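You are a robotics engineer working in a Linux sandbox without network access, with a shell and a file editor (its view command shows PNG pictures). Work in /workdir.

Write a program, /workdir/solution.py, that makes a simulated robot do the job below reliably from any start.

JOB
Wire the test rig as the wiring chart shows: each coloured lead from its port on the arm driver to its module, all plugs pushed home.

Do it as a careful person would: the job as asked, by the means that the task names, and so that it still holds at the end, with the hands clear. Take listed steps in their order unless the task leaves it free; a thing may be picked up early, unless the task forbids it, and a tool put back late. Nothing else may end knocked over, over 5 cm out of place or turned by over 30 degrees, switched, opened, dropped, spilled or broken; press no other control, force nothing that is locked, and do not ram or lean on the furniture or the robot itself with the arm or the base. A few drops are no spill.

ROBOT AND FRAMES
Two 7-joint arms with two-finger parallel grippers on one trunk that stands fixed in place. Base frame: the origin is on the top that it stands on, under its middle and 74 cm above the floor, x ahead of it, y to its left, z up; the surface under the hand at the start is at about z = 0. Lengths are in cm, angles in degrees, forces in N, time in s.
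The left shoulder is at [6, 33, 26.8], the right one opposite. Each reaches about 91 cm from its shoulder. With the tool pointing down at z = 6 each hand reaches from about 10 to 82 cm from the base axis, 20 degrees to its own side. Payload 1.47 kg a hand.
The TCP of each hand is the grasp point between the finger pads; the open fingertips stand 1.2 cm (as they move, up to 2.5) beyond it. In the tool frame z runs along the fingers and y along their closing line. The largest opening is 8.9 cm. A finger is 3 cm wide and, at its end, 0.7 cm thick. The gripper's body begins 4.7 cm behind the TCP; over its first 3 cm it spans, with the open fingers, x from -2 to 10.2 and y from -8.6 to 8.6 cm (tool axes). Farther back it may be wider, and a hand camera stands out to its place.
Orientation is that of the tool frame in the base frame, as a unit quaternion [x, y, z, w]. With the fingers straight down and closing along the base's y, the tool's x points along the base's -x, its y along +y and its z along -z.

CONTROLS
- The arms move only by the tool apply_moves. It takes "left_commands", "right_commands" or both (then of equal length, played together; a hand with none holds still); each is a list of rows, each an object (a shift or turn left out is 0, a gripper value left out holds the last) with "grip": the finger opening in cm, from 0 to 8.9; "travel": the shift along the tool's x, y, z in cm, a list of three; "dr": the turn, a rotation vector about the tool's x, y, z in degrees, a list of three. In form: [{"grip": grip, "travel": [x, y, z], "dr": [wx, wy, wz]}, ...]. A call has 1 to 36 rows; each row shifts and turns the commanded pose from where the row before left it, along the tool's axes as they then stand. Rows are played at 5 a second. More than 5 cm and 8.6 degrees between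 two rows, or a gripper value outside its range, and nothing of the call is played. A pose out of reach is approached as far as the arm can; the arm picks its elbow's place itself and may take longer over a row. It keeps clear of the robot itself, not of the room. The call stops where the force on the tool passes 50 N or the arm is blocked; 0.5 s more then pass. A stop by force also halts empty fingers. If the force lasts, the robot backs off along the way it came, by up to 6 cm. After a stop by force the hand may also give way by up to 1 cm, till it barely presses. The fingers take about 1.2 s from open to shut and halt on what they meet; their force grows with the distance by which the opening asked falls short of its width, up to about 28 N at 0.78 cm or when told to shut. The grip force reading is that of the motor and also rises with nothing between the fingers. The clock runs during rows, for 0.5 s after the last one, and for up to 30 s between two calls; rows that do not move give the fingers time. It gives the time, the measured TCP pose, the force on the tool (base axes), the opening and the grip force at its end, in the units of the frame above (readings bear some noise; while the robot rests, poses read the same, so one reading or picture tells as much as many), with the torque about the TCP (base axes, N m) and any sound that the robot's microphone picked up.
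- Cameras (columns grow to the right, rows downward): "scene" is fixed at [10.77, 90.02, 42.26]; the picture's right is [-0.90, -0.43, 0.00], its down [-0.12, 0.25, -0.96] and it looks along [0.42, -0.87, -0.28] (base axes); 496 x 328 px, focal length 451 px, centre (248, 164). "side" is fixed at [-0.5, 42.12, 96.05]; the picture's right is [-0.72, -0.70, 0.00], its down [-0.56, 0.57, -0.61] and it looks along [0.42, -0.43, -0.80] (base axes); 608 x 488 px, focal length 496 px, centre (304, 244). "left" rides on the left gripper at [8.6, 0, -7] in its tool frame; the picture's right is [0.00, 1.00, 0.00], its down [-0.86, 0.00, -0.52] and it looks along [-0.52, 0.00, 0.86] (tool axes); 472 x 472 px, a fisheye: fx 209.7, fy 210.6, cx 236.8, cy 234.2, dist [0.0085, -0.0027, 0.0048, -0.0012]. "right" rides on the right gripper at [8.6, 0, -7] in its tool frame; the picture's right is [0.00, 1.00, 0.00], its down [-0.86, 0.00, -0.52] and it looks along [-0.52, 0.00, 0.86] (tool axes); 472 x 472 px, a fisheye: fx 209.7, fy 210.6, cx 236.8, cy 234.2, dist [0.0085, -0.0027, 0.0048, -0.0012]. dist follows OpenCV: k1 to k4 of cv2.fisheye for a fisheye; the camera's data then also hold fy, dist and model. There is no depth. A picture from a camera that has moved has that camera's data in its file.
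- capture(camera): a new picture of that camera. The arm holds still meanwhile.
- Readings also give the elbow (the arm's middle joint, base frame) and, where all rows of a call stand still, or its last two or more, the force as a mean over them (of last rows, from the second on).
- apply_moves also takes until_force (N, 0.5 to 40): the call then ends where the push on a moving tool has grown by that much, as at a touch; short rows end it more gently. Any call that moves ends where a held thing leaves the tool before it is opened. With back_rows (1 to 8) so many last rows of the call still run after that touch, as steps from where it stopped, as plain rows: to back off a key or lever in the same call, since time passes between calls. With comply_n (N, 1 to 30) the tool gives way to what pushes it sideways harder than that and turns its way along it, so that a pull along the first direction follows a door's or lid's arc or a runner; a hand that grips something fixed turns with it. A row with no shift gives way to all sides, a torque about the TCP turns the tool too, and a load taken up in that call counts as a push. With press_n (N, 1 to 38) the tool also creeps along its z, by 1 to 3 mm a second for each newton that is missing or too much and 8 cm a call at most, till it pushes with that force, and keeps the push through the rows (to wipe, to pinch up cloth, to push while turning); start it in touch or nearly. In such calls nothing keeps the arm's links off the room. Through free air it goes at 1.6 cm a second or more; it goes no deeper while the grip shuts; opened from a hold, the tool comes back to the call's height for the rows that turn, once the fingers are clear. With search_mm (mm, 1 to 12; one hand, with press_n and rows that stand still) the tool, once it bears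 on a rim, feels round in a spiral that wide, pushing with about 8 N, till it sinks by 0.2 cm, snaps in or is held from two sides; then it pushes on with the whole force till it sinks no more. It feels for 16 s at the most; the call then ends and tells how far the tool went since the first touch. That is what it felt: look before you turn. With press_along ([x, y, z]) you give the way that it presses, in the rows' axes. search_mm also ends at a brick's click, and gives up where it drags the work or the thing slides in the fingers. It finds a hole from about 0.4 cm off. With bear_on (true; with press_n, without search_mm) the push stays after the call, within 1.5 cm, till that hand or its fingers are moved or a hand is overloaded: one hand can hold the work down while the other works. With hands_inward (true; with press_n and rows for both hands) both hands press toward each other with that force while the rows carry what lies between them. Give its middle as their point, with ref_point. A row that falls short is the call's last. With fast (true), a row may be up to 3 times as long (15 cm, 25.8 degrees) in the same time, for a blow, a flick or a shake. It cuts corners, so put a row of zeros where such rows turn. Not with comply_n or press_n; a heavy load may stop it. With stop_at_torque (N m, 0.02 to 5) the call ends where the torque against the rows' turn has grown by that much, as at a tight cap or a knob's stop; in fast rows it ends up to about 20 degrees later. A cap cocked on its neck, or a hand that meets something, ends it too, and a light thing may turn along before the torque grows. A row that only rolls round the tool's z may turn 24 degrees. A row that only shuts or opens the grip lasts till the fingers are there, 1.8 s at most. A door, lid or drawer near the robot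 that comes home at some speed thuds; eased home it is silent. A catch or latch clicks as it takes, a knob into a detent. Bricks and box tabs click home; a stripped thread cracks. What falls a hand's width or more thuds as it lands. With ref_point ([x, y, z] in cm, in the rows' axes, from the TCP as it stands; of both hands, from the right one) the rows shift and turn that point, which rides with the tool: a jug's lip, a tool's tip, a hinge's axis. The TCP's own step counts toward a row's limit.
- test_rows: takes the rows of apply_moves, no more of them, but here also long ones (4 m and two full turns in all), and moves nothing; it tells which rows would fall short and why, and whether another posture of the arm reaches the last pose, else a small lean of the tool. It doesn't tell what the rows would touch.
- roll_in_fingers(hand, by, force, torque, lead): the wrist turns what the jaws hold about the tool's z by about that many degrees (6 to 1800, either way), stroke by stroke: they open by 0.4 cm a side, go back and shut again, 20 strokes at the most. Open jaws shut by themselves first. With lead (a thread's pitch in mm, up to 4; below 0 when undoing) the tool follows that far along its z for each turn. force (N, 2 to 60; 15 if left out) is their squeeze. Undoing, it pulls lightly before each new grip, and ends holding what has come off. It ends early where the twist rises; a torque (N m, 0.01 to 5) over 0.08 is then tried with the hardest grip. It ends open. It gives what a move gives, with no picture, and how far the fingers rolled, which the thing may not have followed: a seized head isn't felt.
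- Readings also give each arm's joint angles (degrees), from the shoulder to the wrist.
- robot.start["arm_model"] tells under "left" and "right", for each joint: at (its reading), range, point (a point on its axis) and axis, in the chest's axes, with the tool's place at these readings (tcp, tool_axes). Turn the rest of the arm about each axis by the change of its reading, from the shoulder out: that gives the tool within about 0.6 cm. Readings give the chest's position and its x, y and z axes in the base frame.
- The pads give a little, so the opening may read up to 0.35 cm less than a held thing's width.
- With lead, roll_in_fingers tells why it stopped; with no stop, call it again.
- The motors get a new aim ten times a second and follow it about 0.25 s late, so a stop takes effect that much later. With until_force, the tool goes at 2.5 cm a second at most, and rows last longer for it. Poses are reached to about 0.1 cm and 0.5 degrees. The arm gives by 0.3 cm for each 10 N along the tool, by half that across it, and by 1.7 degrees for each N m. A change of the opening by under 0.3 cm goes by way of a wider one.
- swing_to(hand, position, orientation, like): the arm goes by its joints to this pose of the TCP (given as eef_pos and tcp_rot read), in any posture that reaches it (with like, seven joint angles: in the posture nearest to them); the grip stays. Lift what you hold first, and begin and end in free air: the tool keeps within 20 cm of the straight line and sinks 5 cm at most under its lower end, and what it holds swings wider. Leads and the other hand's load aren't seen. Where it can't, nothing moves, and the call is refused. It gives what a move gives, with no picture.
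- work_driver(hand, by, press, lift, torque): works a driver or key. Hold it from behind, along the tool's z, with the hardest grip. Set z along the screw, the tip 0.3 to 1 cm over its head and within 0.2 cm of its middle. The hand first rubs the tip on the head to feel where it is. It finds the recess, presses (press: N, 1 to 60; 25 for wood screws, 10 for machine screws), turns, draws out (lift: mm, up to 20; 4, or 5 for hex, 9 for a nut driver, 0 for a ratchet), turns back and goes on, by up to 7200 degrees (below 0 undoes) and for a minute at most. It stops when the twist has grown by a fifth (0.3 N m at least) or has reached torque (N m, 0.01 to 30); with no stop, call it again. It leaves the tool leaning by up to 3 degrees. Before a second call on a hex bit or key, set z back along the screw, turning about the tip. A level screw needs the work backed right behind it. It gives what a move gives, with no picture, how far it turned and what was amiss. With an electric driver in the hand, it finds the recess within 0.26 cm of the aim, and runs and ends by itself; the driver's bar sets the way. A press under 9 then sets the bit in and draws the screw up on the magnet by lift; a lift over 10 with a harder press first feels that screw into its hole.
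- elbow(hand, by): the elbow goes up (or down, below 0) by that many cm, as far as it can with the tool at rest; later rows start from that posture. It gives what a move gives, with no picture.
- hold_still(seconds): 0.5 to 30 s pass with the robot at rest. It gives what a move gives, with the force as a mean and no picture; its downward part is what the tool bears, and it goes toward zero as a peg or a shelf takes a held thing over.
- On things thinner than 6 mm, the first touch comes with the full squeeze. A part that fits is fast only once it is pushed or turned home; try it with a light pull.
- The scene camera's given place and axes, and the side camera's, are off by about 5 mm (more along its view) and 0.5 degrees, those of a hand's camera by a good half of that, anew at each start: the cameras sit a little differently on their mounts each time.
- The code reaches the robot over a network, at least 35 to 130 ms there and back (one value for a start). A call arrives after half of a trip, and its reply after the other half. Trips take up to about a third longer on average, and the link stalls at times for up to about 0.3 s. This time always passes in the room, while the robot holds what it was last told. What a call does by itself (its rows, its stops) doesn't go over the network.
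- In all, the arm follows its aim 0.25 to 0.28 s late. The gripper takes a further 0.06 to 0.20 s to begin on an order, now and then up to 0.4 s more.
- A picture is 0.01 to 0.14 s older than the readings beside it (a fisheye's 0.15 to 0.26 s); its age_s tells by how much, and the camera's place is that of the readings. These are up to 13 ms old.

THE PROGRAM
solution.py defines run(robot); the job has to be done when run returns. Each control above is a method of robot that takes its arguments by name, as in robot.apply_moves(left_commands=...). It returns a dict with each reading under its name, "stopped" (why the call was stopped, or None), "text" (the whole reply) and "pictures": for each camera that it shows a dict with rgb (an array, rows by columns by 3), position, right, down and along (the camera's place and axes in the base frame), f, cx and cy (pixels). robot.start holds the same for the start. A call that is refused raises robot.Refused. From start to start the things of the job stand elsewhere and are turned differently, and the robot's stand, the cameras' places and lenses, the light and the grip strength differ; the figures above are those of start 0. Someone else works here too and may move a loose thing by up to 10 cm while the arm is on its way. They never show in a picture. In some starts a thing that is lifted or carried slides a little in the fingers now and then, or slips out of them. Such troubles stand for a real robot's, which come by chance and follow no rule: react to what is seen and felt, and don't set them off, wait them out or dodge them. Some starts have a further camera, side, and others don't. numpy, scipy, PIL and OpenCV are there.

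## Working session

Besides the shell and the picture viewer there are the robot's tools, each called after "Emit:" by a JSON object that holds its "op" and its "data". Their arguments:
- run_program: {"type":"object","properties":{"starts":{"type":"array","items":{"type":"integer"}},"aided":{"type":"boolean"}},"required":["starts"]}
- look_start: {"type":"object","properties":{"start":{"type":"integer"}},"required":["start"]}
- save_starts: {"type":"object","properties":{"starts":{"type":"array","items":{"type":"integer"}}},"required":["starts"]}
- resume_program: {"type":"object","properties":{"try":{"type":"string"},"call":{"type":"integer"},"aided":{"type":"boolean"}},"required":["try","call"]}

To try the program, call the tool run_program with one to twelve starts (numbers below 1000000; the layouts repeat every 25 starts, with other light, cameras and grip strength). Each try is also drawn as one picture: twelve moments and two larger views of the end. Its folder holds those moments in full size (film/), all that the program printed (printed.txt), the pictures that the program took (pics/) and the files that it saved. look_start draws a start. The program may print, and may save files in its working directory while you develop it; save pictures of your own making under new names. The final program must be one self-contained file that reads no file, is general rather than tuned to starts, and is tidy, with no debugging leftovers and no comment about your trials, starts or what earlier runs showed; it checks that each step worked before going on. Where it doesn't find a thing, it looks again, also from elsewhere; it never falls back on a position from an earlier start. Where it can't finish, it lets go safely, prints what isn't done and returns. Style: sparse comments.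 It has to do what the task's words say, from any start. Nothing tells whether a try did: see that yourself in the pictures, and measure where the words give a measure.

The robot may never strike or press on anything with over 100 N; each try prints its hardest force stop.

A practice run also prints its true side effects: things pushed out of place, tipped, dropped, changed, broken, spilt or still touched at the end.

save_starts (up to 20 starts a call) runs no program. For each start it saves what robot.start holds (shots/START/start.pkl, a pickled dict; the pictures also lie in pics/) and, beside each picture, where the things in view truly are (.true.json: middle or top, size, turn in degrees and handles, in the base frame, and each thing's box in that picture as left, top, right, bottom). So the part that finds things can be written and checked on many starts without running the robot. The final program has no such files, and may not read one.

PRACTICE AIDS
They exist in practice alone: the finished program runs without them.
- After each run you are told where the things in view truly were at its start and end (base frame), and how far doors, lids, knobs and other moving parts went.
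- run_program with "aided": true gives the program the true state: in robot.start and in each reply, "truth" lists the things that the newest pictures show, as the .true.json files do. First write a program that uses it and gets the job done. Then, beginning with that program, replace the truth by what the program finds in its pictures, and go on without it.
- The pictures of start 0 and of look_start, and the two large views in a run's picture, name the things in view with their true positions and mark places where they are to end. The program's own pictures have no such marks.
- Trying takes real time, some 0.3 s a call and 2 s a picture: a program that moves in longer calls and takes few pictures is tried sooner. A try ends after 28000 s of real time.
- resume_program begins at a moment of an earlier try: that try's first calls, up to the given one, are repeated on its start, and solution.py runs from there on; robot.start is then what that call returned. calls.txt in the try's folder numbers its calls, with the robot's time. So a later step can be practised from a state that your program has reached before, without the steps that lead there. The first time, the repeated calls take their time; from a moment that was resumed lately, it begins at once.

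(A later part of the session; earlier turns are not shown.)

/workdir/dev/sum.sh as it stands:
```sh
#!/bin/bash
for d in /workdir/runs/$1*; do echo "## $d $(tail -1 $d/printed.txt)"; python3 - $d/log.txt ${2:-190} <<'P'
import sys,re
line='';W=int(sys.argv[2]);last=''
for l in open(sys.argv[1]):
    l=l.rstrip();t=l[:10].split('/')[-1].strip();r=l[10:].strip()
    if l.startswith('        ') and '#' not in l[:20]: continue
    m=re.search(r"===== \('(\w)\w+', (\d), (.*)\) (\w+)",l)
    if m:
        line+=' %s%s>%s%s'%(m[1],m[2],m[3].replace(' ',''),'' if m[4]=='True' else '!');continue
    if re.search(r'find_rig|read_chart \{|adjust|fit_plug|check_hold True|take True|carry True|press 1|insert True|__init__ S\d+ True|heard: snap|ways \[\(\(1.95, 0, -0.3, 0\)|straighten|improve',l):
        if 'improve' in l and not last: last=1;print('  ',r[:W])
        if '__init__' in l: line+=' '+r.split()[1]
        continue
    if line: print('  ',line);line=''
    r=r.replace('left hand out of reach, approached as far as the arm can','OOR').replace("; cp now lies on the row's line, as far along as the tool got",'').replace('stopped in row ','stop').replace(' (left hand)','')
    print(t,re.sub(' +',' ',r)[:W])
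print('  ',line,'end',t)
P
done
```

Emit:
{"op": "run_program", "data": {"starts": [408,412,413,414,418,419,420,422,400,401,409,415]}}

```text
start 408: the program ran to its end; ended at 645 s after 362 calls; force stops 0; side effects: none; picture: runs/026_start408/film.png
truly, at the start (base frame, cm): yellow lead middle [25.8, 0.6, 0.3]; yellow plug middle [37.3, 4.6, 0.8], turned -88.0 degrees; yellow plug middle [37.5, -2.6, 0.8], turned -88.0 degrees; red lead middle [16.2, -9.1, 0.3]; red plug middle [28.4, -8.6, 0.8], turned -105.0 degrees; red plug middle [26.5, -15.6, 0.8], turned -105.0 degrees; green lead middle [26.1, 17.7, 0.3]; green plug middle [38.5, 20.7, 0.8], turned -89.0 degrees; green plug middle [36.8, 13.5, 0.8], turned -92.0 degrees; blue lead middle [26.2, 19.4, 0.4]; blue plug middle [36.7, 24.3, 0.8], turned -85.0 degrees; blue plug middle [38.8, 17.4, 0.8], turned -87.0 degrees; rubber pad middle [30.0, -30.8, 1.4], turned -90.0 degrees; folded red t-shirt middle [24.0, 53.8, 3.1], turned -89.0 degrees; folded red t-shirt middle [24.3, 54.2, 1.0], turned -91.0 degrees; thumb nut middle [21.7, -30.8, 1.5], turned -90.0 degrees
truly, at the end (base frame, cm): yellow lead middle [30.7, 3.0, 1.8]; yellow plug middle [40.9, 13.8, 4.0], turned -87.0 degrees; yellow plug middle [40.9, -8.4, 3.9], turned -92.0 degrees; red lead middle [31.5, 20.2, 3.7]; red plug middle [40.9, 9.3, 4.1], turned -90.0 degrees; red plug middle [40.9, 31.5, 4.0], turned -90.0 degrees; green lead middle [30.7, -6.4, 1.9]; green plug middle [40.9, 4.7, 4.1], turned -90.0 degrees; green plug middle [40.9, -17.5, 3.9], turned -90.0 degrees; blue lead middle [30.7, 11.4, 2.1]; blue plug middle [40.9, 22.5, 4.1], turned -90.0 degrees; blue plug middle [40.9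, 0.1, 4.1], turned -90.0 degrees; relay middle [30.0, -44.0, 2.4], turned -90.0 degrees; vacuum pump middle [30.0, -37.8, 3.8], turned -90.0 degrees; clamp plate middle [38.0, -37.0, 2.3], turned -90.0 degrees; large parts board middle [29.5, -37.0, 1.0], turned -90.0 degrees
All leads are plugged in as the chart shows.

start 412: the program ran to its end; ended at 1227 s after 678 calls; force stops 0; side effects: none; picture: runs/026_start412/film.png
truly, at the start (base frame, cm): yellow lead middle [26.7, -9.0, 0.4]; yellow plug middle [34.5, 0.4, 0.8], turned -61.0 degrees; yellow plug middle [38.5, -5.7, 0.8], turned -57.0 degrees; red lead middle [26.5, -12.6, 0.5]; red plug middle [38.9, -14.2, 0.8], turned -112.0 degrees; red plug middle [35.4, -20.5, 0.8], turned -111.0 degrees; green lead middle [23.5, 28.2, 0.4]; green plug middle [34.2, 34.1, 0.8], turned -78.0 degrees; green plug middle [35.5, 27.2, 0.8], turned -82.0 degrees; blue lead middle [27.7, 24.6, 0.3]; blue plug middle [39.6, 21.5, 0.8], turned -122.0 degrees; blue plug middle [35.6, 15.5, 0.8], turned -117.0 degrees; folded red t-shirt middle [24.0, 53.8, 3.1], turned -89.0 degrees; rubber pad middle [30.0, -30.8, 1.4], turned -90.0 degrees; folded red t-shirt middle [24.3, 54.2, 1.0], turned -91.0 degrees; thumb nut middle [21.7, -30.8, 1.5], turned -90.0 degrees
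truly, at the end (base frame, cm): yellow lead middle [32.2, 5.9, 1.8]; yellow plug middle [41.0, 13.9, 4.0], turned -90.0 degrees; yellow plug middle [40.9, -8.4, 4.0], turned -93.0 degrees; red lead middle [33.4, 19.0, 2.8]; red plug middle [40.9, 31.4, 4.0], turned 66.0 degrees; red plug middle [41.0, 9.3, 4.0], turned -91.0 degrees; green lead middle [31.7, -6.2, 3.0]; green plug middle [40.9, -17.5, 4.1], turned -90.0 degrees; green plug middle [40.9, 4.7, 4.0], turned -90.0 degrees; blue lead middle [30.6, 11.6, 2.0]; blue plug middle [40.9, 22.4, 4.0], turned -87.0 degrees; blue plug middle [40.9, 0.2, 4.0], turned -93.0 degrees; relay middle [30.0, -44.0, 2.4], turned -90.0 degrees; vacuum pump middle [30.0, -37.8, 3.8], turned -90.0 degrees; clamp plate middle [38.0, -37.0, 2.3], turned -90.0 degrees; leaflet middle [55.9, -62.0, 15.4], turned -90.0 degrees
All leads are plugged in as the chart shows.

start 413: the program ran to its end; ended at 609 s after 351 calls; force stops 0; side effects: none; picture: runs/026_start413/film.png
truly, at the start (base frame, cm): yellow lead middle [20.1, -3.1, 0.3]; yellow plug middle [29.6, 4.2, 0.8], turned -66.0 degrees; yellow plug middle [32.5, -2.4, 0.8], turned -66.0 degrees; red lead middle [16.9, -16.9, 0.3]; red plug middle [24.0, -6.9, 0.8], turned -53.0 degrees; red plug middle [28.4, -12.7, 0.8], turned -53.0 degrees; green lead middle [10.0, 15.2, 0.4]; green plug middle [20.0, 21.7, 0.8], turned -78.0 degrees; green plug middle [22.5, 14.8, 0.8], turned -74.0 degrees; blue lead middle [19.0, 15.3, 0.3]; blue plug middle [31.1, 17.0, 0.8], turned -98.0 degrees; blue plug middle [30.1, 9.9, 0.8], turned -99.0 degrees
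truly, at the end (base frame, cm): yellow lead middle [25.8, 3.0, 1.9]; yellow plug middle [36.0, 13.9, 4.1], turned -90.0 degrees; yellow plug middle [36.0, -8.5, 4.0], turned -90.0 degrees; red lead middle [26.5, 20.2, 3.7]; red plug middle [36.0, 9.3, 4.0], turned -90.0 degrees; red plug middle [36.0, 31.5, 4.1], turned -90.0 degrees; green lead middle [27.6, -6.5, 2.9]; green plug middle [36.0, -17.5, 4.0], turned -91.0 degrees; green plug middle [35.9, 4.7, 4.1], turned -90.0 degrees; blue lead middle [25.7, 11.2, 2.0]; blue plug middle [35.9, 22.5, 4.1], turned -90.0 degrees; blue plug middle [36.0, 0.1, 4.0], turned -90.0 degrees; leaflet middle [50.9, -62.0, 15.4], turned -90.0 degrees; clamp plate middle [33.0, -37.0, 2.3], turned -90.0 degrees; relay middle [25.0, -44.0, 2.4], turned -90.0 degrees; vacuum pump middle [25.0, -37.8, 3.8], turned -90.0 degrees
All leads are plugged in as the chart shows.

start 414: the program ran to its end; ended at 533 s after 307 calls; force stops 0; side effects: none; picture: runs/026_start414/film.png
truly, at the start (base frame, cm): yellow lead middle [23.5, 8.4, 0.3]; yellow plug middle [35.7, 9.3, 0.8], turned -103.0 degrees; yellow plug middle [34.1, 2.3, 0.8], turned -103.0 degrees; red lead middle [20.3, -7.3, 0.3]; red plug middle [32.5, -5.8, 0.8], turned -100.0 degrees; red plug middle [31.2, -12.9, 0.8], turned -100.0 degrees; green lead middle [23.9, 29.3, 0.3]; green plug middle [32.9, 37.5, 0.8], turned -65.0 degrees; green plug middle [36.0, 31.0, 0.8], turned -65.0 degrees; blue lead middle [19.5, 19.7, 0.3]; blue plug middle [31.6, 21.0, 0.8], turned -101.0 degrees; blue plug middle [30.3, 13.9, 0.8], turned -101.0 degrees; folded red t-shirt middle [24.0, 58.8, 3.1], turned -89.0 degrees; folded red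 t-shirt middle [24.3, 59.2, 1.0], turned -91.0 degrees
truly, at the end (base frame, cm): yellow lead middle [30.7, 7.9, 2.0]; yellow plug middle [40.9, 18.9, 4.1], turned -90.0 degrees; yellow plug middle [40.9, -3.5, 4.1], turned -90.0 degrees; red lead middle [31.5, 25.2, 3.7]; red plug middle [40.9, 14.3, 4.1], turned -90.0 degrees; red plug middle [40.9, 36.5, 4.1], turned -90.0 degrees; green lead middle [30.7, -1.3, 2.2]; green plug middle [40.9, 9.7, 4.1], turned -90.0 degrees; green plug middle [40.9, -12.5, 4.1], turned -90.0 degrees; blue lead middle [30.7, 16.3, 2.0]; blue plug middle [40.9, 27.5, 4.0], turned -90.0 degrees; blue plug middle [41.0, 5.1, 4.0], turned -90.0 degrees; leaflet middle [55.9, -57.0, 15.4], turned -90.0 degrees; relay middle [30.0, -39.0, 2.4], turned -90.0 degrees; vacuum pump middle [30.0, -32.8, 3.8], turned -90.0 degrees; clamp plate middle [38.0, -32.0, 2.3], turned -90.0 degrees
All leads are plugged in as the chart shows.

start 418: the program ran to its end; ended at 636 s after 343 calls; force stops 0; side effects: none; picture: runs/026_start418/film.png
truly, at the start (base frame, cm): yellow lead middle [14.1, -1.3, 0.4]; yellow plug middle [24.2, 5.6, 0.8], turned -68.0 degrees; yellow plug middle [25.9, -0.2, 0.8], turned -71.0 degrees; red lead middle [15.6, -5.9, 0.4]; red plug middle [27.7, -7.3, 0.8], turned -114.0 degrees; red plug middle [24.9, -13.8, 0.8], turned -113.0 degrees; green lead middle [18.3, 22.9, 0.4]; green plug middle [26.4, 31.8, 0.8], turned -59.0 degrees; green plug middle [30.3, 25.7, 0.8], turned -65.0 degrees; blue lead middle [22.3, 23.2, 0.4]; blue plug middle [34.0, 19.2, 0.8], turned -127.0 degrees; blue plug middle [29.4, 13.3, 0.8], turned -122.0 degrees; folded red t-shirt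 middle [19.0, 53.8, 3.1], turned -89.0 degrees; folded red t-shirt middle [19.3, 54.2, 1.0], turned -91.0 degrees
truly, at the end (base frame, cm): yellow lead middle [25.8, 2.3, 1.9]; yellow plug middle [35.9, 13.8, 4.0], turned -88.0 degrees; yellow plug middle [35.9, -8.5, 4.0], turned -90.0 degrees; red lead middle [28.6, 16.6, 4.6]; red plug middle [36.0, 9.3, 4.0], turned -90.0 degrees; red plug middle [35.9, 31.5, 4.0], turned -89.0 degrees; green lead middle [29.2, -2.7, 4.6]; green plug middle [35.9, -17.4, 4.0], turned -92.0 degrees; green plug middle [35.9, 4.7, 4.0], turned -90.0 degrees; blue lead middle [25.9, 12.2, 2.2]; blue plug middle [35.9, 22.5, 4.0], turned -89.0 degrees; blue plug middle [35.9, 0.1, 4.0], turned -91.0 degrees; leaflet middle [50.9, -62.0, 15.4], turned -90.0 degrees; clamp plate middle [33.0, -37.0, 2.3], turned -90.0 degrees; relay middle [25.0, -44.0, 2.4], turned -90.0 degrees; vacuum pump middle [25.0, -37.8, 3.8], turned -90.0 degrees
All leads are plugged in as the chart shows.

start 419: the program ran to its end; ended at 732 s after 406 calls; force stops 0; side effects: none; picture: runs/026_start419/film.png
truly, at the start (base frame, cm): yellow lead middle [27.6, -3.3, 0.7]; yellow plug middle [37.1, 3.9, 0.8], turned -69.0 degrees; yellow plug middle [39.7, -2.8, 0.8], turned -69.0 degrees; red lead middle [25.0, -4.2, 0.3]; red plug middle [36.5, -8.2, 0.8], turned -126.0 degrees; red plug middle [32.2, -14.1, 0.8], turned -127.0 degrees; green lead middle [26.4, 24.0, 0.3]; green plug middle [37.1, 29.8, 0.8], turned -79.0 degrees; green plug middle [38.6, 22.7, 0.8], turned -79.0 degrees; blue lead middle [17.8, 2.9, 0.4]; blue plug middle [29.1, 7.8, 0.8], turned -83.0 degrees; blue plug middle [29.7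, 0.6, 0.8], turned -84.0 degrees; folded red t-shirt middle [24.0, 53.8, 3.1], turned -89.0 degrees; folded red t-shirt middle [24.3, 54.2, 1.0], turned -91.0 degrees; rubber pad middle [30.0, -30.8, 1.4], turned -90.0 degrees; thumb nut middle [21.7, -30.8, 1.5], turned -90.0 degrees
truly, at the end (base frame, cm): yellow lead middle [30.8, 2.7, 2.1]; yellow plug middle [41.0, 13.9, 4.0], turned -89.0 degrees; yellow plug middle [40.9, -8.5, 4.0], turned -89.0 degrees; red lead middle [31.5, 20.1, 3.4]; red plug middle [41.0, 9.3, 4.0], turned -90.0 degrees; red plug middle [40.9, 31.5, 4.0], turned -90.0 degrees; green lead middle [31.6, -6.1, 3.4]; green plug middle [41.0, -17.5, 4.0], turned -90.0 degrees; green plug middle [41.0, 4.7, 4.0], turned -90.0 degrees; blue lead middle [30.6, 11.2, 1.7]; blue plug middle [40.9, 22.4, 3.9], turned -87.0 degrees; blue plug middle [40.8, 0.2, 4.0], turned -92.0 degrees; relay middle [30.0, -44.0, 2.4], turned -90.0 degrees; vacuum pump middle [30.0, -37.8, 3.8], turned -90.0 degrees; clamp plate middle [38.0, -37.0, 2.3], turned -90.0 degrees; large parts board middle [29.5, -37.0, 1.0], turned -90.0 degrees
All leads are plugged in as the chart shows.

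start 420: the program ran to its end; ended at 519 s after 289 calls; force stops 0; side effects: none; picture: runs/026_start420/film.png
truly, at the start (base frame, cm): yellow lead middle [24.4, 3.0, 0.3]; yellow plug middle [36.1, 6.5, 0.8], turned -90.0 degrees; yellow plug middle [36.0, -0.7, 0.8], turned -90.0 degrees; red lead middle [23.5, -16.7, 0.3]; red plug middle [33.4, -9.5, 0.8], turned -71.0 degrees; red plug middle [35.7, -16.3, 0.8], turned -71.0 degrees; green lead middle [18.9, 20.1, 0.5]; green plug middle [27.4, 28.8, 0.8], turned -64.0 degrees; green plug middle [30.9, 22.6, 0.8], turned -60.0 degrees; blue lead middle [19.5, 17.5, 0.4]; blue plug middle [31.4, 15.2, 0.8], turned -119.0 degrees; blue plug middle [28.0, 8.7, 0.8], turned -116.0 degrees; rubber pad middle [30.0, -30.8, 1.4], turned -90.0 degrees; clamp plate middle [38.0, -37.0, 2.3], turned -90.0 degrees; thumb nut middle [21.7, -30.8, 1.5], turned -90.0 degrees; vacuum pump middle [30.0, -37.8, 3.8], turned -90.0 degrees
truly, at the end (base frame, cm): yellow lead middle [30.8, 2.7, 1.9]; yellow plug middle [40.9, 13.9, 4.0], turned -90.0 degrees; yellow plug middle [41.0, -8.5, 4.0], turned -90.0 degrees; red lead middle [31.5, 20.2, 3.7]; red plug middle [40.9, 9.3, 4.1], turned -90.0 degrees; red plug middle [40.9, 31.5, 4.1], turned -90.0 degrees; green lead middle [31.5, -6.1, 3.4]; green plug middle [40.9, -17.5, 4.1], turned -90.0 degrees; green plug middle [41.0, 4.7, 4.0], turned -90.0 degrees; blue lead middle [30.7, 11.3, 2.1]; blue plug middle [40.9, 22.5, 4.0], turned -89.0 degrees; blue plug middle [40.9, 0.1, 4.0], turned -91.0 degrees; relay middle [30.0, -44.0, 2.4], turned -90.0 degrees; vacuum pump middle [30.0, -37.8, 3.8], turned -90.0 degrees; clamp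 plate middle [38.0, -37.0, 2.3], turned -90.0 degrees; large parts board middle [29.5, -37.0, 1.0], turned -90.0 degrees
All leads are plugged in as the chart shows.

start 422: the program ran to its end; ended at 633 s after 347 calls; force stops 0; side effects: none; picture: runs/026_start422/film.png
truly, at the start (base frame, cm): yellow lead middle [32.2, 10.7, 0.4]; yellow plug middle [43.3, 16.2, 0.8], turned -86.0 degrees; yellow plug middle [43.8, 9.0, 0.8], turned -86.0 degrees; red lead middle [23.5, -2.1, 0.3]; red plug middle [34.1, 4.0, 0.8], turned -77.0 degrees; red plug middle [35.7, -3.0, 0.8], turned -77.0 degrees; green lead middle [23.0, 40.6, 0.3]; green plug middle [35.2, 41.3, 0.8], turned -104.0 degrees; green plug middle [33.5, 34.3, 0.8], turned -104.0 degrees; blue lead middle [24.3, 9.8, 0.3]; blue plug middle [34.4, 16.8, 0.8], turned -72.0 degrees; blue plug middle [36.5, 9.9, 0.8], turned -72.0 degrees; rubber pad middle [35.0, -20.8, 1.4], turned -90.0 degrees; folded red t-shirt middle [29.0, 63.8, 3.1], turned -89.0 degrees; clamp plate middle [43.0, -27.0, 2.3], turned -90.0 degrees; thumb nut middle [26.7, -20.8, 1.5], turned -90.0 degrees
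truly, at the end (base frame, cm): yellow lead middle [36.0, 11.5, 1.7]; yellow plug middle [46.0, 23.9, 4.0], turned -89.0 degrees; yellow plug middle [46.0, 1.5, 4.0], turned -90.0 degrees; red lead middle [36.7, 30.3, 3.1]; red plug middle [45.9, 19.3, 3.9], turned -90.0 degrees; red plug middle [45.9, 41.5, 4.1], turned -90.0 degrees; green lead middle [36.9, 3.7, 3.4]; green plug middle [45.9, -7.5, 4.1], turned -91.0 degrees; green plug middle [45.9, 14.7, 4.1], turned -90.0 degrees; blue lead middle [36.1, 21.1, 2.1]; blue plug middle [45.9, 32.4, 3.9], turned -88.0 degrees; blue plug middle [45.9, 10.2, 4.0], turned -93.0 degrees; relay middle [35.0, -34.0, 2.4], turned -90.0 degrees; pump chassis middle [31.0, -52.0, 4.1], turned -90.0 degrees; leaflet middle [60.9, -52.0, 15.4], turned -90.0 degrees; vacuum pump middle [35.0, -27.8, 3.8], turned -90.0 degrees
All leads are plugged in as the chart shows.

start 400: the program ran to its end; ended at 551 s after 297 calls; force stops 0; side effects: none; picture: runs/026_start400/film.png
truly, at the start (base frame, cm): yellow lead middle [27.9, 1.3, 0.3]; yellow plug middle [39.4, 6.4, 0.8], turned -91.0 degrees; yellow plug middle [39.3, -0.8, 0.8], turned -91.0 degrees; red lead middle [24.7, -13.3, 0.3]; red plug middle [36.9, -14.1, 0.8], turned -111.0 degrees; red plug middle [34.3, -20.8, 0.8], turned -111.0 degrees; green lead middle [26.2, 22.0, 0.3]; green plug middle [36.6, 28.3, 0.8], turned -76.0 degrees; green plug middle [38.3, 21.3, 0.8], turned -76.0 degrees; blue lead middle [20.3, 9.7, 0.3]; blue plug middle [31.9, 13.6, 0.8], turned -88.0 degrees; blue plug middle [32.1, 6.4, 0.8], turned -88.0 degrees; rubber pad middle [30.0, -30.8, 1.4], turned -90.0 degrees; thumb nut middle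 [21.7, -30.8, 1.5], turned -90.0 degrees; clamp plate middle [38.0, -37.0, 2.3], turned -90.0 degrees; vacuum pump middle [30.0, -37.8, 3.8], turned -90.0 degrees
truly, at the end (base frame, cm): yellow lead middle [30.8, 2.2, 2.0]; yellow plug middle [41.0, 13.9, 4.0], turned -90.0 degrees; yellow plug middle [41.0, -8.5, 4.0], turned -91.0 degrees; red lead middle [31.4, 20.2, 3.8]; red plug middle [40.9, 9.3, 4.1], turned -90.0 degrees; red plug middle [40.9, 31.5, 4.1], turned -90.0 degrees; green lead middle [32.2, -6.2, 3.5]; green plug middle [41.0, -17.4, 4.0], turned -91.0 degrees; green plug middle [40.9, 4.7, 4.0], turned -89.0 degrees; blue lead middle [30.7, 11.3, 2.0]; blue plug middle [40.9, 22.5, 4.1], turned -90.0 degrees; blue plug middle [40.9, 0.1, 4.1], turned -90.0 degrees; relay middle [30.0, -44.0, 2.4], turned -90.0 degrees; vacuum pump middle [30.0, -37.8, 3.8], turned -90.0 degrees; clamp plate middle [38.0, -37.0, 2.3], turned -90.0 degrees; large parts board middle [29.5, -37.0, 1.0], turned -90.0 degrees
All leads are plugged in as the chart shows.

start 401: the program ran to its end; ended at 521 s after 294 calls; force stops 0; side effects: none; picture: runs/026_start401/film.png
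truly, at the start (base frame, cm): yellow lead middle [23.1, -2.0, 0.3]; yellow plug middle [33.2, 4.9, 0.8], turned -73.0 degrees; yellow plug middle [35.3, -2.1, 0.8], turned -73.0 degrees; red lead middle [20.7, -9.8, 0.5]; red plug middle [32.2, -12.8, 0.8], turned -127.0 degrees; red plug middle [28.9, -19.3, 0.8], turned -121.0 degrees; green lead middle [27.2, 26.3, 0.3]; green plug middle [39.2, 28.5, 0.8], turned -97.0 degrees; green plug middle [38.3, 21.3, 0.8], turned -97.0 degrees; blue lead middle [22.9, 12.0, 0.3]; blue plug middle [34.4, 16.1, 0.8], turned -87.0 degrees; blue plug middle [34.8, 8.9, 0.8], turned -87.0 degrees; folded red t-shirt middle [24.0, 53.8, 3.1], turned -89.0 degrees; folded red t-shirt middle [24.3, 54.2, 1.0], turned -91.0 degrees
truly, at the end (base frame, cm): yellow lead middle [30.8, 2.9, 2.0]; yellow plug middle [40.9, 13.9, 4.0], turned -90.0 degrees; yellow plug middle [40.9, -8.5, 4.0], turned -91.0 degrees; red lead middle [31.5, 20.2, 3.7]; red plug middle [40.9, 9.3, 4.1], turned -90.0 degrees; red plug middle [40.9, 31.5, 4.1], turned -90.0 degrees; green lead middle [31.7, -6.3, 3.3]; green plug middle [41.0, -17.5, 4.1], turned -90.0 degrees; green plug middle [41.0, 4.7, 4.0], turned -90.0 degrees; blue lead middle [30.7, 11.1, 2.0]; blue plug middle [40.9, 22.5, 4.1], turned -90.0 degrees; blue plug middle [40.9, 0.1, 4.1], turned -90.0 degrees; relay middle [30.0, -44.0, 2.4], turned -90.0 degrees; vacuum pump middle [30.0, -37.8, 3.8], turned -90.0 degrees; clamp plate middle [38.0, -37.0, 2.3], turned -90.0 degrees; large parts board middle [29.5, -37.0, 1.0], turned -90.0 degrees
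All leads are plugged in as the chart shows.

start 409: the program ran to its end; ended at 600 s after 333 calls; force stops 0; side effects: none; picture: runs/026_start409/film.png
truly, at the start (base frame, cm): yellow lead middle [29.1, -1.4, 0.3]; yellow plug middle [37.3, 6.2, 0.8], turned -72.0 degrees; yellow plug middle [39.6, -0.6, 0.8], turned -72.0 degrees; red lead middle [11.6, -6.0, 0.3]; red plug middle [21.7, 0.8, 0.8], turned -73.0 degrees; red plug middle [23.8, -6.1, 0.8], turned -73.0 degrees; green lead middle [26.6, 28.3, 0.3]; green plug middle [38.3, 31.5, 0.8], turned -92.0 degrees; green plug middle [38.1, 24.3, 0.8], turned -92.0 degrees; blue lead middle [18.3, 6.8, 0.3]; blue plug middle [28.8, 13.2, 0.8], turned -76.0 degrees; blue plug middle [30.5, 6.2, 0.8], turned -76.0 degrees; rubber pad middle [30.0, -30.8, 1.4], turned -90.0 degrees; folded red t-shirt middle [24.0, 53.8, 3.1], turned -89.0 degrees; thumb nut middle [21.7, -30.8, 1.5], turned -90.0 degrees; clamp plate middle [38.0, -37.0, 2.3], turned -90.0 degrees
truly, at the end (base frame, cm): yellow lead middle [31.2, 1.9, 2.0]; yellow plug middle [40.9, 13.8, 4.0], turned -87.0 degrees; yellow plug middle [41.0, -8.4, 4.0], turned -91.0 degrees; red lead middle [30.7, 20.4, 2.2]; red plug middle [41.0, 31.5, 4.0], turned -90.0 degrees; red plug middle [40.9, 9.3, 4.1], turned -90.0 degrees; green lead middle [32.3, -6.3, 3.1]; green plug middle [41.0, -17.5, 4.0], turned -90.0 degrees; green plug middle [41.0, 4.7, 4.0], turned -90.0 degrees; blue lead middle [30.7, 11.2, 2.0]; blue plug middle [41.0, 22.5, 4.0], turned -90.0 degrees; blue plug middle [40.9, 0.1, 4.1], turned -90.0 degrees; relay middle [30.0, -44.0, 2.4], turned -90.0 degrees; vacuum pump middle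 [30.0, -37.8, 3.8], turned -90.0 degrees; clamp plate middle [38.0, -37.0, 2.3], turned -90.0 degrees; leaflet middle [55.9, -62.0, 15.4], turned -90.0 degrees
All leads are plugged in as the chart shows.

start 415: the program ran to its end; ended at 489 s after 285 calls; force stops 0; side effects: none; picture: runs/026_start415/film.png
truly, at the start (base frame, cm): yellow lead middle [26.9, 3.4, 0.4]; yellow plug middle [37.0, 10.3, 0.8], turned -71.0 degrees; yellow plug middle [39.2, 3.1, 0.8], turned -75.0 degrees; red lead middle [28.4, -16.7, 0.3]; red plug middle [37.6, -9.0, 0.8], turned -64.0 degrees; red plug middle [40.7, -15.5, 0.8], turned -64.0 degrees; green lead middle [26.6, 31.0, 0.3]; green plug middle [36.3, 38.4, 0.8], turned -70.0 degrees; green plug middle [38.8, 31.7, 0.8], turned -70.0 degrees; blue lead middle [33.5, 14.1, 0.3]; blue plug middle [41.6, 23.4, 0.8], turned -57.0 degrees; blue plug middle [45.2, 17.2, 0.8], turned -57.0 degrees; rubber pad middle [35.0, -25.8, 1.4], turned -90.0 degrees; clamp plate middle [43.0, -32.0, 2.3], turned -90.0 degrees; thumb nut middle [26.7, -25.8, 1.5], turned -90.0 degrees; folded red t-shirt middle [29.0, 58.8, 3.1], turned -89.0 degrees
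truly, at the end (base frame, cm): yellow lead middle [35.8, 7.7, 1.9]; yellow plug middle [46.0, 18.9, 4.0], turned -90.0 degrees; yellow plug middle [45.9, -3.5, 4.0], turned -90.0 degrees; red lead middle [36.5, 25.0, 3.5]; red plug middle [46.0, 14.3, 4.0], turned -90.0 degrees; red plug middle [46.0, 36.5, 4.0], turned -90.0 degrees; green lead middle [37.2, -0.7, 3.8]; green plug middle [46.0, -12.5, 4.0], turned -91.0 degrees; green plug middle [46.0, 9.7, 4.0], turned -90.0 degrees; blue lead middle [35.7, 16.2, 1.9]; blue plug middle [45.9, 27.5, 4.0], turned -89.0 degrees; blue plug middle [45.9, 5.1, 4.1], turned -91.0 degrees; relay middle [35.0, -39.0, 2.4], turned -90.0 degrees; vacuum pump middle [35.0, -32.8, 3.8], turned -90.0 degrees; thumb nut middle [26.7, -38.2, 1.5], turned -90.0 degrees; clamp plate middle [43.0, -32.0, 2.3], turned -90.0 degrees
All leads are plugged in as the chart shows.
```

```bash
cd /workdir && dev/sum.sh 026 200 2>/dev/null | grep -v -E "stop2: FORCE|improve" | cut -c1-220 | head -230
```

```text
## /workdir/runs/026_start400 All leads are plugged in as the chart shows.
    S0 y0>2 S1 r0>(-19.5,-7) S2 y1>6 S3 g1>4 S4 g0>7 S5 b0>1 S6 b1>5 S7 r0>3 S8 r1>0 S9 end bl
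## /workdir/runs/026_start401 All leads are plugged in as the chart shows.
    S0
    r1>(-19.5,-20) S1 y0>2 S2 y1>6 S3 g1>4 S4
259.2 ways [((2.4, 15, -0.22, 0), 7), ((2.9, 15, -0.22, 0), 7)]
    g0>7 S5 b1>5 S6 b0>1 S7 r1>3 S8 r0>0 S9 end bl
## /workdir/runs/026_start408 All leads are plugged in as the chart shows.
    S0
89.5 # left ["stop6: FORCE"] (-3.98 10.37 3.33 y3 p-0.2) [ 20. 4. 6. 151. -1. 26. -150.] [-0.9, -1.1, 0.6] 2.39
    b1>(-19.5,-2.5) S1 y1>6 S2
    g1>(-19.5,-11) S3 y0>2 S4 g0>4 S5 r1>(-19.5,-15.5) S6
369.7 ways [((2.9, 0, -0.3, 0), 7), ((2.4, 15, 0.15, 0), 7)]
    g1>7 S7 b0>1 S8
490.3 press 0 hand (-2.23 -15.37 6.06 y-2 p-0.9) [ 44 26 7 111 -4 44 -129] w=1.57 plug (0.01 -15.43 4.02 y-2 p-1.0)
493.4 push_home True hand (-2.38 -15.41 12.12 y-2 p0.4) [ 42 19 9 111 -4 49 -129] w=2.42
    b1>5 S9 r1>3 S10
588.8 ways [((1.95, 0, 0.05, 0), 0), ((1.95, 0, -0.3, 0), 0)]
    r0>0 S11 end bl
## /workdir/runs/026_start409 All leads are plugged in as the chart shows.
    S0 r1>(-19.5,11) S1 y0>2 S2 y1>6 S3 g0>4 S4
277.7 ways []
298.5 # left ["stop6: FORCE"] (-7.36 18.79 2.53 y48 p0.0) [ 9. -4. 5. 164. 1. 21. -119.] [-1.2, 0.0, 1.3] 1.48
300.5 grip -> 0.32 at (-7.48 18.84 2.62 y48 p0.0)
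307.0 tug None hand (-11.18 19.04 9.00 y-2 p0.6) [ 18 -28 -3 169 -3 39 -165] w=1.52
    g1>7! S5
322.6 ways [((2.4, 15, -0.22, 0), 7), ((2.9, 15, -0.22, 0), 7)]
    g1>7 S6 b1>5 S7 b0>1 S8 r0>3 S9 r1>0 S10 end bl
## /workdir/runs/026_start412 All leads are plugged in as the chart shows.
    S0
56.1 ways [((2.4, 0, -0.3, 0), 6), ((2.4, 15, -0.22, 0), 6)]
    y1>6 S1 y0>2 S2 r1>3 S3
253.9 ways []
279.5 # left ["stop4: FORCE"] (-9.29 -14.29 2.91 y-39 p0.0) [ 26. 25. 30. 124. -21. 35. -148.] [-0.8, 0.7, 1.8] 1.5
284.0 tug None hand (-9.49 -14.15 9.02 y-39 p-0.0) [ 23 17 34 124 -14 43 -152] w=1.49
    r0>(-9,-2.5)! S4 g0>(-15,29) S5 g1>(-19.5,11) S6
396.9 ways []
419.7 # left ["stop4: FORCE"] (-11.20 -11.40 2.95 y-49 p-0.2) [ 50. 17. 6. 132. -4. 30. -171.] [0.5, -0.1, 0.7] 1.47
424.0 tug None hand (-11.28 -11.19 8.90 y-49 p-0.1) [ 48 9 7 132 -2 40 -172] w=1.51
    r0>0! S7
440.9 ways []
467.1 grip -> 0.29 at (-8.83 -13.27 2.58 y-42 p-0.3)
475.4 tug None hand (-10.74 -4.99 9.08 y9 p0.1) [ 45 1 5 142 0 38 -121] w=1.45
    r0>0! S8
490.7 ways [((2.9, 15, -0.22, 0), (-19.5, -7)), ((1.95, 0, -0.3, 0), (-19.5, -7))]
    b0>(-19.5,-7) S9 b1>1 S10
609.2 # left ["stop4: FORCE"] (-8.37 -7.89 3.58 y-34 p0.2) [ 32. 15. 18. 135. -9. 31. -157.] [1.0, -0.7, 1.1] 2.4
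611.2 take False hand (-8.40 -7.79 9.54 y-34 p0.2) [ 30 6 20 134 -4 40 -161] w=2.40
    r0>0! S11
627.6 ways [((0.5, 0, -0.3, 0), (-9, -20)), ((-0.6, 0, -0.3, 0), (-9, -20))]
650.6 # left ["stop5: FORCE"] (-10.38 -11.55 4.07 y-59 p0.1) [ -7. 36. 63. 128. -48. 45. -150.] [0.6, -0.5, -0.3] 0.0
    r0>0! S12 r0>0 S13 b0>5 S14
823.8 # left ["stop3: FORCE"] (-16.88 7.13 3.63 y-24 p0.1) [ 34. -13. 12. 169. 7. 24. -165.] [-0.8, -0.5, 1.0] 2.39
825.8 take False hand (-16.85 7.22 9.77 y-25 p0.2) [ 35 -28 10 166 7 41 -166] w=2.39
    g1>4! S15
842.7 ways [((-2.3, -15, -0.3, 0), (-9, 2.5)), ((0.5, 0, -0.3, 0), (-9, 2.5))]
860.8 grip -> 0.53 at (-12.70 4.98 2.84 y-27 p-15.1)
862.4 # left ['stop6: the held thing left the tool; cp is now the measured one'] (-11.19 4.26 10.46 y-22 p-14.9) [ 38. -4. -0. 142. 5. 57. -167.] [0.0, 0.5, -0.2] 0.0
862.4 carry False hand (-11.19 4.26 10.46 y-22 p-14.9) [ 38 -4 0 142 5 57 -167] w=0.00 plug (-13.29 5.10 8.41 y-22 p0.1)
    g1>4! S16
898.2 # left ["stop4: FORCE"] (-16.30 6.03 3.57 y-23 p0.0) [ 60. -10. -18. 166. -8. 24. -153.] [0.1, 0.4, 1.4] 2.38
900.3 take False hand (-16.29 6.21 9.65 y-23 p0.2) [ 58 -25 -16 164 -10 40 -151] w=2.38
    g1>4! S17
918.8 ways [((-2.3, 0, -0.5, 0), (-15, 20)), ((-2.3, 0, -0.5, 1), (-15, 20))]
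940.2 grip -> 0.51 at (-13.23 4.83 2.71 y-23 p0.2)
942.5 # left ['stop8: the held thing left the tool; cp is now the measured one'] (-13.38 16.41 10.22 y-6 p0.3) [ 37. -36. -18. 170. -14. 45. -154.] [0.1, 0.3, 0.4] 0.01
942.5 carry False hand (-13.38 16.41 10.22 y-6 p0.3) [ 37 -36 -18 170 -14 45 -154] w=0.01 plug (-14.85 16.55 8.31 y-6 p0.0)
    g1>4! S18
983.0 grip -> 1.80 at (-13.93 9.87 3.77 y3 p0.3)
998.2 insert False hand (-3.86 -2.44 5.83 y0 p-13.2) [ 57 17 -20 126 18 50 -156] w=1.73 plug (-2.59 -2.45 3.67 y0 p-0.1)
1001. 3 # left ["stop5: FORCE"] (-6.26 -2.44 3.54 y0 p-13.0) [ 58. 17. -18. 130. 19. 45. -154.] [0.4, 0.5, 0.5] 1.73
    g1>4! __init__ g1>4 __init__
1082. 1 # left ["OOR: row 2 (row 2: the arm would meet the robot's body; short by 0.4 cm and 0"] (-16.41 25.55 5.16 y81 p-0.2) [ -13. -38. 24. 181. 24. 38. -112.] [-0.4, -0.1, 0.4] 2.36
1082. 9 # left ["OOR: row 1 (row 1: the arm would meet the robot's body; short by 0.3 cm and 0"] (-16.42 25.55 5.16 y81 p-0.2) [ -13. -38. 24. 181. 24. 38. -112.] [0.2, 0.6, 0.0] 2.36
1083. 7 # left ["OOR: row 1 (row 1: the arm would meet the robot's body; short by 0.4 cm and 0"] (-16.42 25.55 5.16 y81 p-0.2) [ -13. -38. 24. 181. 24. 38. -112.] [-1.0, -0.9, 0.4] 2.36
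1083. 7 move SHORT want (-16.36 25.52 2.97 y81 p0.0) got (-16.42 25.55 5.16 y81 p-0.2) [ -13. -38. 24. 181. 24. 38. -112.]
1085. 8 take False hand (-16.29 25.69 10.92 y81 p-0.2) [ -14 -53 20 176 19 57 -112] w=2.36
    g0>7! __init__
1103. 0 ways [((0.5, 0, -0.3, 0), (-5, 11)), ((-0.6, 0, -0.3, 0), (-5, 11))]
    g0>7! __init__ g0>7 __init__ end bl
## /workdir/runs/026_start413 All leads are plugged in as the chart shows.
    S0 y1>6 S1
119.4 ways [((1.95, 25, 0.03, 1), (-19.5, -11)), ((1.95, 0, -0.3, 1), (-19.5, -11))]
136.7 # left ["OOR: row 15 (row 15: the arm would meet the robot's body; short by 1.3 cm and"] (-9.08 17.93 15.94 y122 p-27.3) [ -6. -70. 9. 180. 38. 60. -77.] [0.0, -0.1, -1.2] 3.17
137.5 # left ["OOR: row 1 (row 1: the arm would meet the robot's body; short by 1.3 cm and 7"] (-9.06 17.93 15.96 y121 p-27.3) [ -6. -70. 9. 180. 38. 60. -77.] [-0.7, -0.7, 0.4] 3.17
138.3 # left ["OOR: row 1 (row 1: the arm would meet the robot's body; short by 1.5 cm and 7"] (-9.07 17.93 15.96 y121 p-27.3) [ -6. -70. 9. 180. 38. 60. -77.] [0.6, 0.9, -0.3] 3.17
139.1 # left ["OOR: row 1 (row 1: the arm would meet the robot's body; short by 1.6 cm and 7"] (-9.07 17.93 15.96 y121 p-27.3) [ -6. -70. 9. 180. 38. 60. -77.] [1.2, 0.5, -0.4] 3.17
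139.1 move SHORT want (-18.66 6.74 8.05 y-164 p-25.0) got (-9.07 17.93 15.96 y121 p-27.3) [ -6. -70. 9. 180. 38. 60. -77.]
139.1 take False hand (-9.07 17.93 15.96 y121 p-27.3) [ -6 -70 9 180 38 60 -77] w=3.17
    g1>(-19.5,-11)! S2
155.6 ways [((1.95, 25, 0.03, 1), (-19.5, -11)), ((1.95, 0, -0.3, 1), (-19.5, -11))]
    g1>(-19.5,-11) S3 b1>5 S4 b0>1 S5 y0>2 S6
360.2 ways [((1.7, -15, -0.22, 0), (-19.5, 7)), ((-2.3, 0, -0.5, 0), (-19.5, 7))]
    g0>(-19.5,7) S7 r1>3 S8 r0>0 S9 g0>7 S10
543.4 ways [((2.9, 15, -0.22, 0), 4), ((1.95, 0, 0.05, 0), 4)]
    g1>4 S11 end bl
## /workdir/runs/026_start414 All leads are plugged in as the chart shows.
    S0 b0>1 S1 b1>5 S2 y0>2 S3 g1>(-19.5,-11) S4 y1>6 S5 g0>4 S6 r1>3 S7 r0>0 S8 g1>7 S9 end bl
## /workdir/runs/026_start415 All leads are plugged in as the chart shows.
    S0 y1>6 S1 b1>1 S2 b0>5 S3 y0>2 S4 g0>4 S5 g1>7 S6
356.6 ways [((2.4, 15, -0.22, 0), 3), ((2.9, 15, -0.22, 0), 3)]
    r0>3 S7 r1>0 S8 end bl
## /workdir/runs/026_start418 All leads are plugged in as the chart shows.
    S0 y1>2 S1 y0>6 S2 b0>5 S3 b1>1 S4 g1>4 S5 r0>(-19.5,-24.5) S6
396.5 # left ["OOR: row 4 (row 4: the arm would meet the robot's body; short by 0.4 cm and 0"] (-11.22 23.82 4.39 y63 p0.0) [ -8. -35. 24. 181. 25. 34. -125.] [0.8, 0.1, -0.1] 2.4
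397.3 # left ["OOR: row 1 (row 1: the arm would meet the robot's body; short by 0.4 cm and 0"] (-11.21 23.82 4.40 y63 p0.0) [ -8. -35. 24. 181. 25. 34. -125.] [0.4, 0.1, 0.3] 2.4
398.0 # left ["OOR: row 1 (row 1: the arm would meet the robot's body; short by 0.4 cm and 0"] (-11.21 23.82 4.40 y63 p0.0) [ -8. -35. 24. 181. 25. 34. -125.] [0.6, 0.3, -0.2] 2.4
398.0 move SHORT want (-11.19 23.74 2.97 y63 p0.0) got (-11.21 23.82 4.40 y63 p0.0) [ -8. -35. 24. 181. 25. 34. -125.]
399.9 take False hand (-11.24 23.76 10.33 y63 p-0.0) [ -8 -52 20 177 19 55 -124] w=2.40
    g0>7! S7
414.6 ways [((0.5, 0, -0.3, 0), (-5, 11)), ((-0.6, 0, -0.3, 0), (-5, 11))]
    g0>7! S8 g0>7 S9 r1>3 S10
586.4 # left ['OOR: row 1'] (-13.02 -20.09 23.91 y38 p9.1) [ 56. 7. 17. 106. -11. 70. -65.] [-0.3, 0.2, 0.1] 8.88
    r0>0 S11 end bl
## /workdir/runs/026_start419 All leads are plugged in as the chart shows.
    S0 g1>(-19.5,7) S1
118.2 ways [((1.7, -15, -0.22, 0), (-19.5, 20))]
    g0>(-19.5,20) S2 g1>(-19.5,11) S3 b1>1 S4 y0>2 S5 y1>6 S6 b0>5 S7
437.7 # left ["stop4: FORCE"] (-16.58 5.20 3.66 y-4 p0.2) [ 17. -11. 33. 166. 14. 25. -147.] [0.8, -0.2, 2.4] 2.33
439.6 take False hand (-16.50 5.44 9.66 y-4 p0.1) [ 21 -26 28 163 18 41 -151] w=2.41
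    g1>4! S8
454.5 ways [((0.5, 0, -0.3, 0), (-19.5, -2.5)), ((-0.6, 0, -0.3, 0), (-19.5, -2.5))]
    g1>4! S9
496.2 ways [((2.4, 0, -0.3, 0), 3), ((2.4, 15, -0.22, 0), 3)]
    r1>3 S10 r0>0 S11
639.2 press 0 hand (-2.54 15.21 6.06 y5 p-1.0) [ 52 -3 -35 151 -2 32 -156] w=1.60 plug (-0.02 15.42 3.82 y5 p-1.1)
641.9 push_home True hand (-2.77 15.40 12.09 y5 p0.1) [ 49 -15 -32 150 -11 43 -149] w=2.38
    g1>4 S12
678.7 ways [((2.4, 15, -0.22, 0), 7), ((2.9, 15, -0.22, 0), 7)]
    g0>7 S13 end bl
## /workdir/runs/026_start420 All leads are plugged in as the chart shows.
    S0 y1>6 S1 b1>5 S2 b0>1 S3 y0>2 S4 g1>4 S5 g0>(-5,-11) S6
365.7 ways [((2.4, 0, -0.3, 0), 3), ((2.4, 15, -0.22, 0), 3)]
    r0>3 S7 r1>0 S8 g0>7 S9 end bl
## /workdir/runs/026_start422 All leads are plugged in as the chart shows.
    S0 r1>(-19.5,7) S1 y1>6 S2 b1>1 S3 y0>2 S4 b0>5 S5
    r0>(-19.5,-20) S6 g1>4 S7 g0>7 S8 r1>3 S9
557.4 press 0 hand (-2.31 15.39 6.23 y2 p-1.1) [ -84 76 93 137 -78 83 -125] w=1.60 plug (0.02 15.50 4.03 y2 p-0.8)
560.0 push_home True hand (-2.53 15.59 12.37 y2 p0.1) [ -86 75 103 136 -70 88 -127] w=2.41
    r0>0 S10 end bl
```

View /workdir/runs/026_start412/film.png

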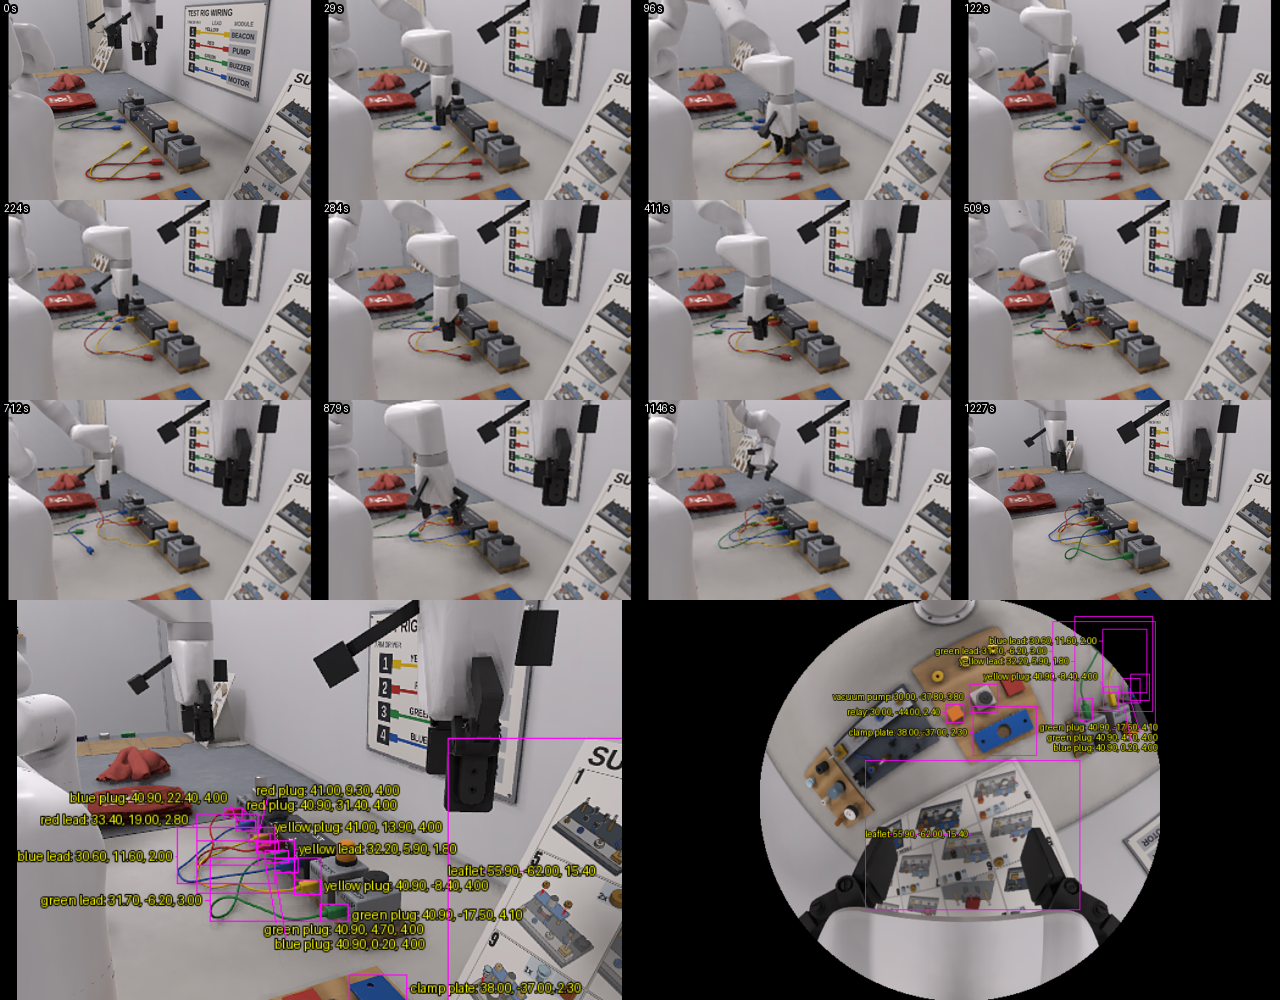

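```bash
cd /workdir && cat dev/logs.py | head -60; python3 dev/logs.py 026_start412 0 1 2 3 4 5 6 8 9 10 11 12 2>&1 | tail -3
```

```text
exec(open('dev/lib.py').read())
def load(run):
    d=pickle.load(open(glob.glob(f'runs/{run}*/log.pkl')[0],'rb'));last=d['log'][-1]
    V=[View(e['pic'],last['mount'],e['width'],Frame(*last['ground'])) for e in d['log']]
    return V,d['surveys'],d['log']
if __name__=='__main__' and sys.argv[0].endswith('logs.py'):
    V,S,log=load(sys.argv[1]);ims=[]
    for k in (map(int,sys.argv[2:]) if sys.argv[2:] else range(len(S))):
        t=time.time();b=Bench([V[n] for n in S[k][0]],S[k][1]);print(k,S[k][0],'%.1f'%(time.time()-t),b.complete);show(b)
        im=topview(b,6);cv2.putText(im,'S%d'%k,(5,20),0,0.7,(0,0,0),2);ims.append(im)
    cv2.imwrite('v/b.png',mont(ims,3))
  yellow 2 (0.02 6.90 4.00) y0 p0 q0.91 | 6 (-0.08 -15.50 4.00) y0 p0 q0.85 L=38.3
  green  None (-19.15 10.83 0.90) y-16 p2 q0.84 | None (-15.47 28.10 0.90) y22 p1 q0.88 L=34.2
  blue   1 (0.01 15.50 4.00) y0 p0 q0.88 | None (-19.53 -6.76 0.81) y-77 p0 q0.86 L=38.6
```

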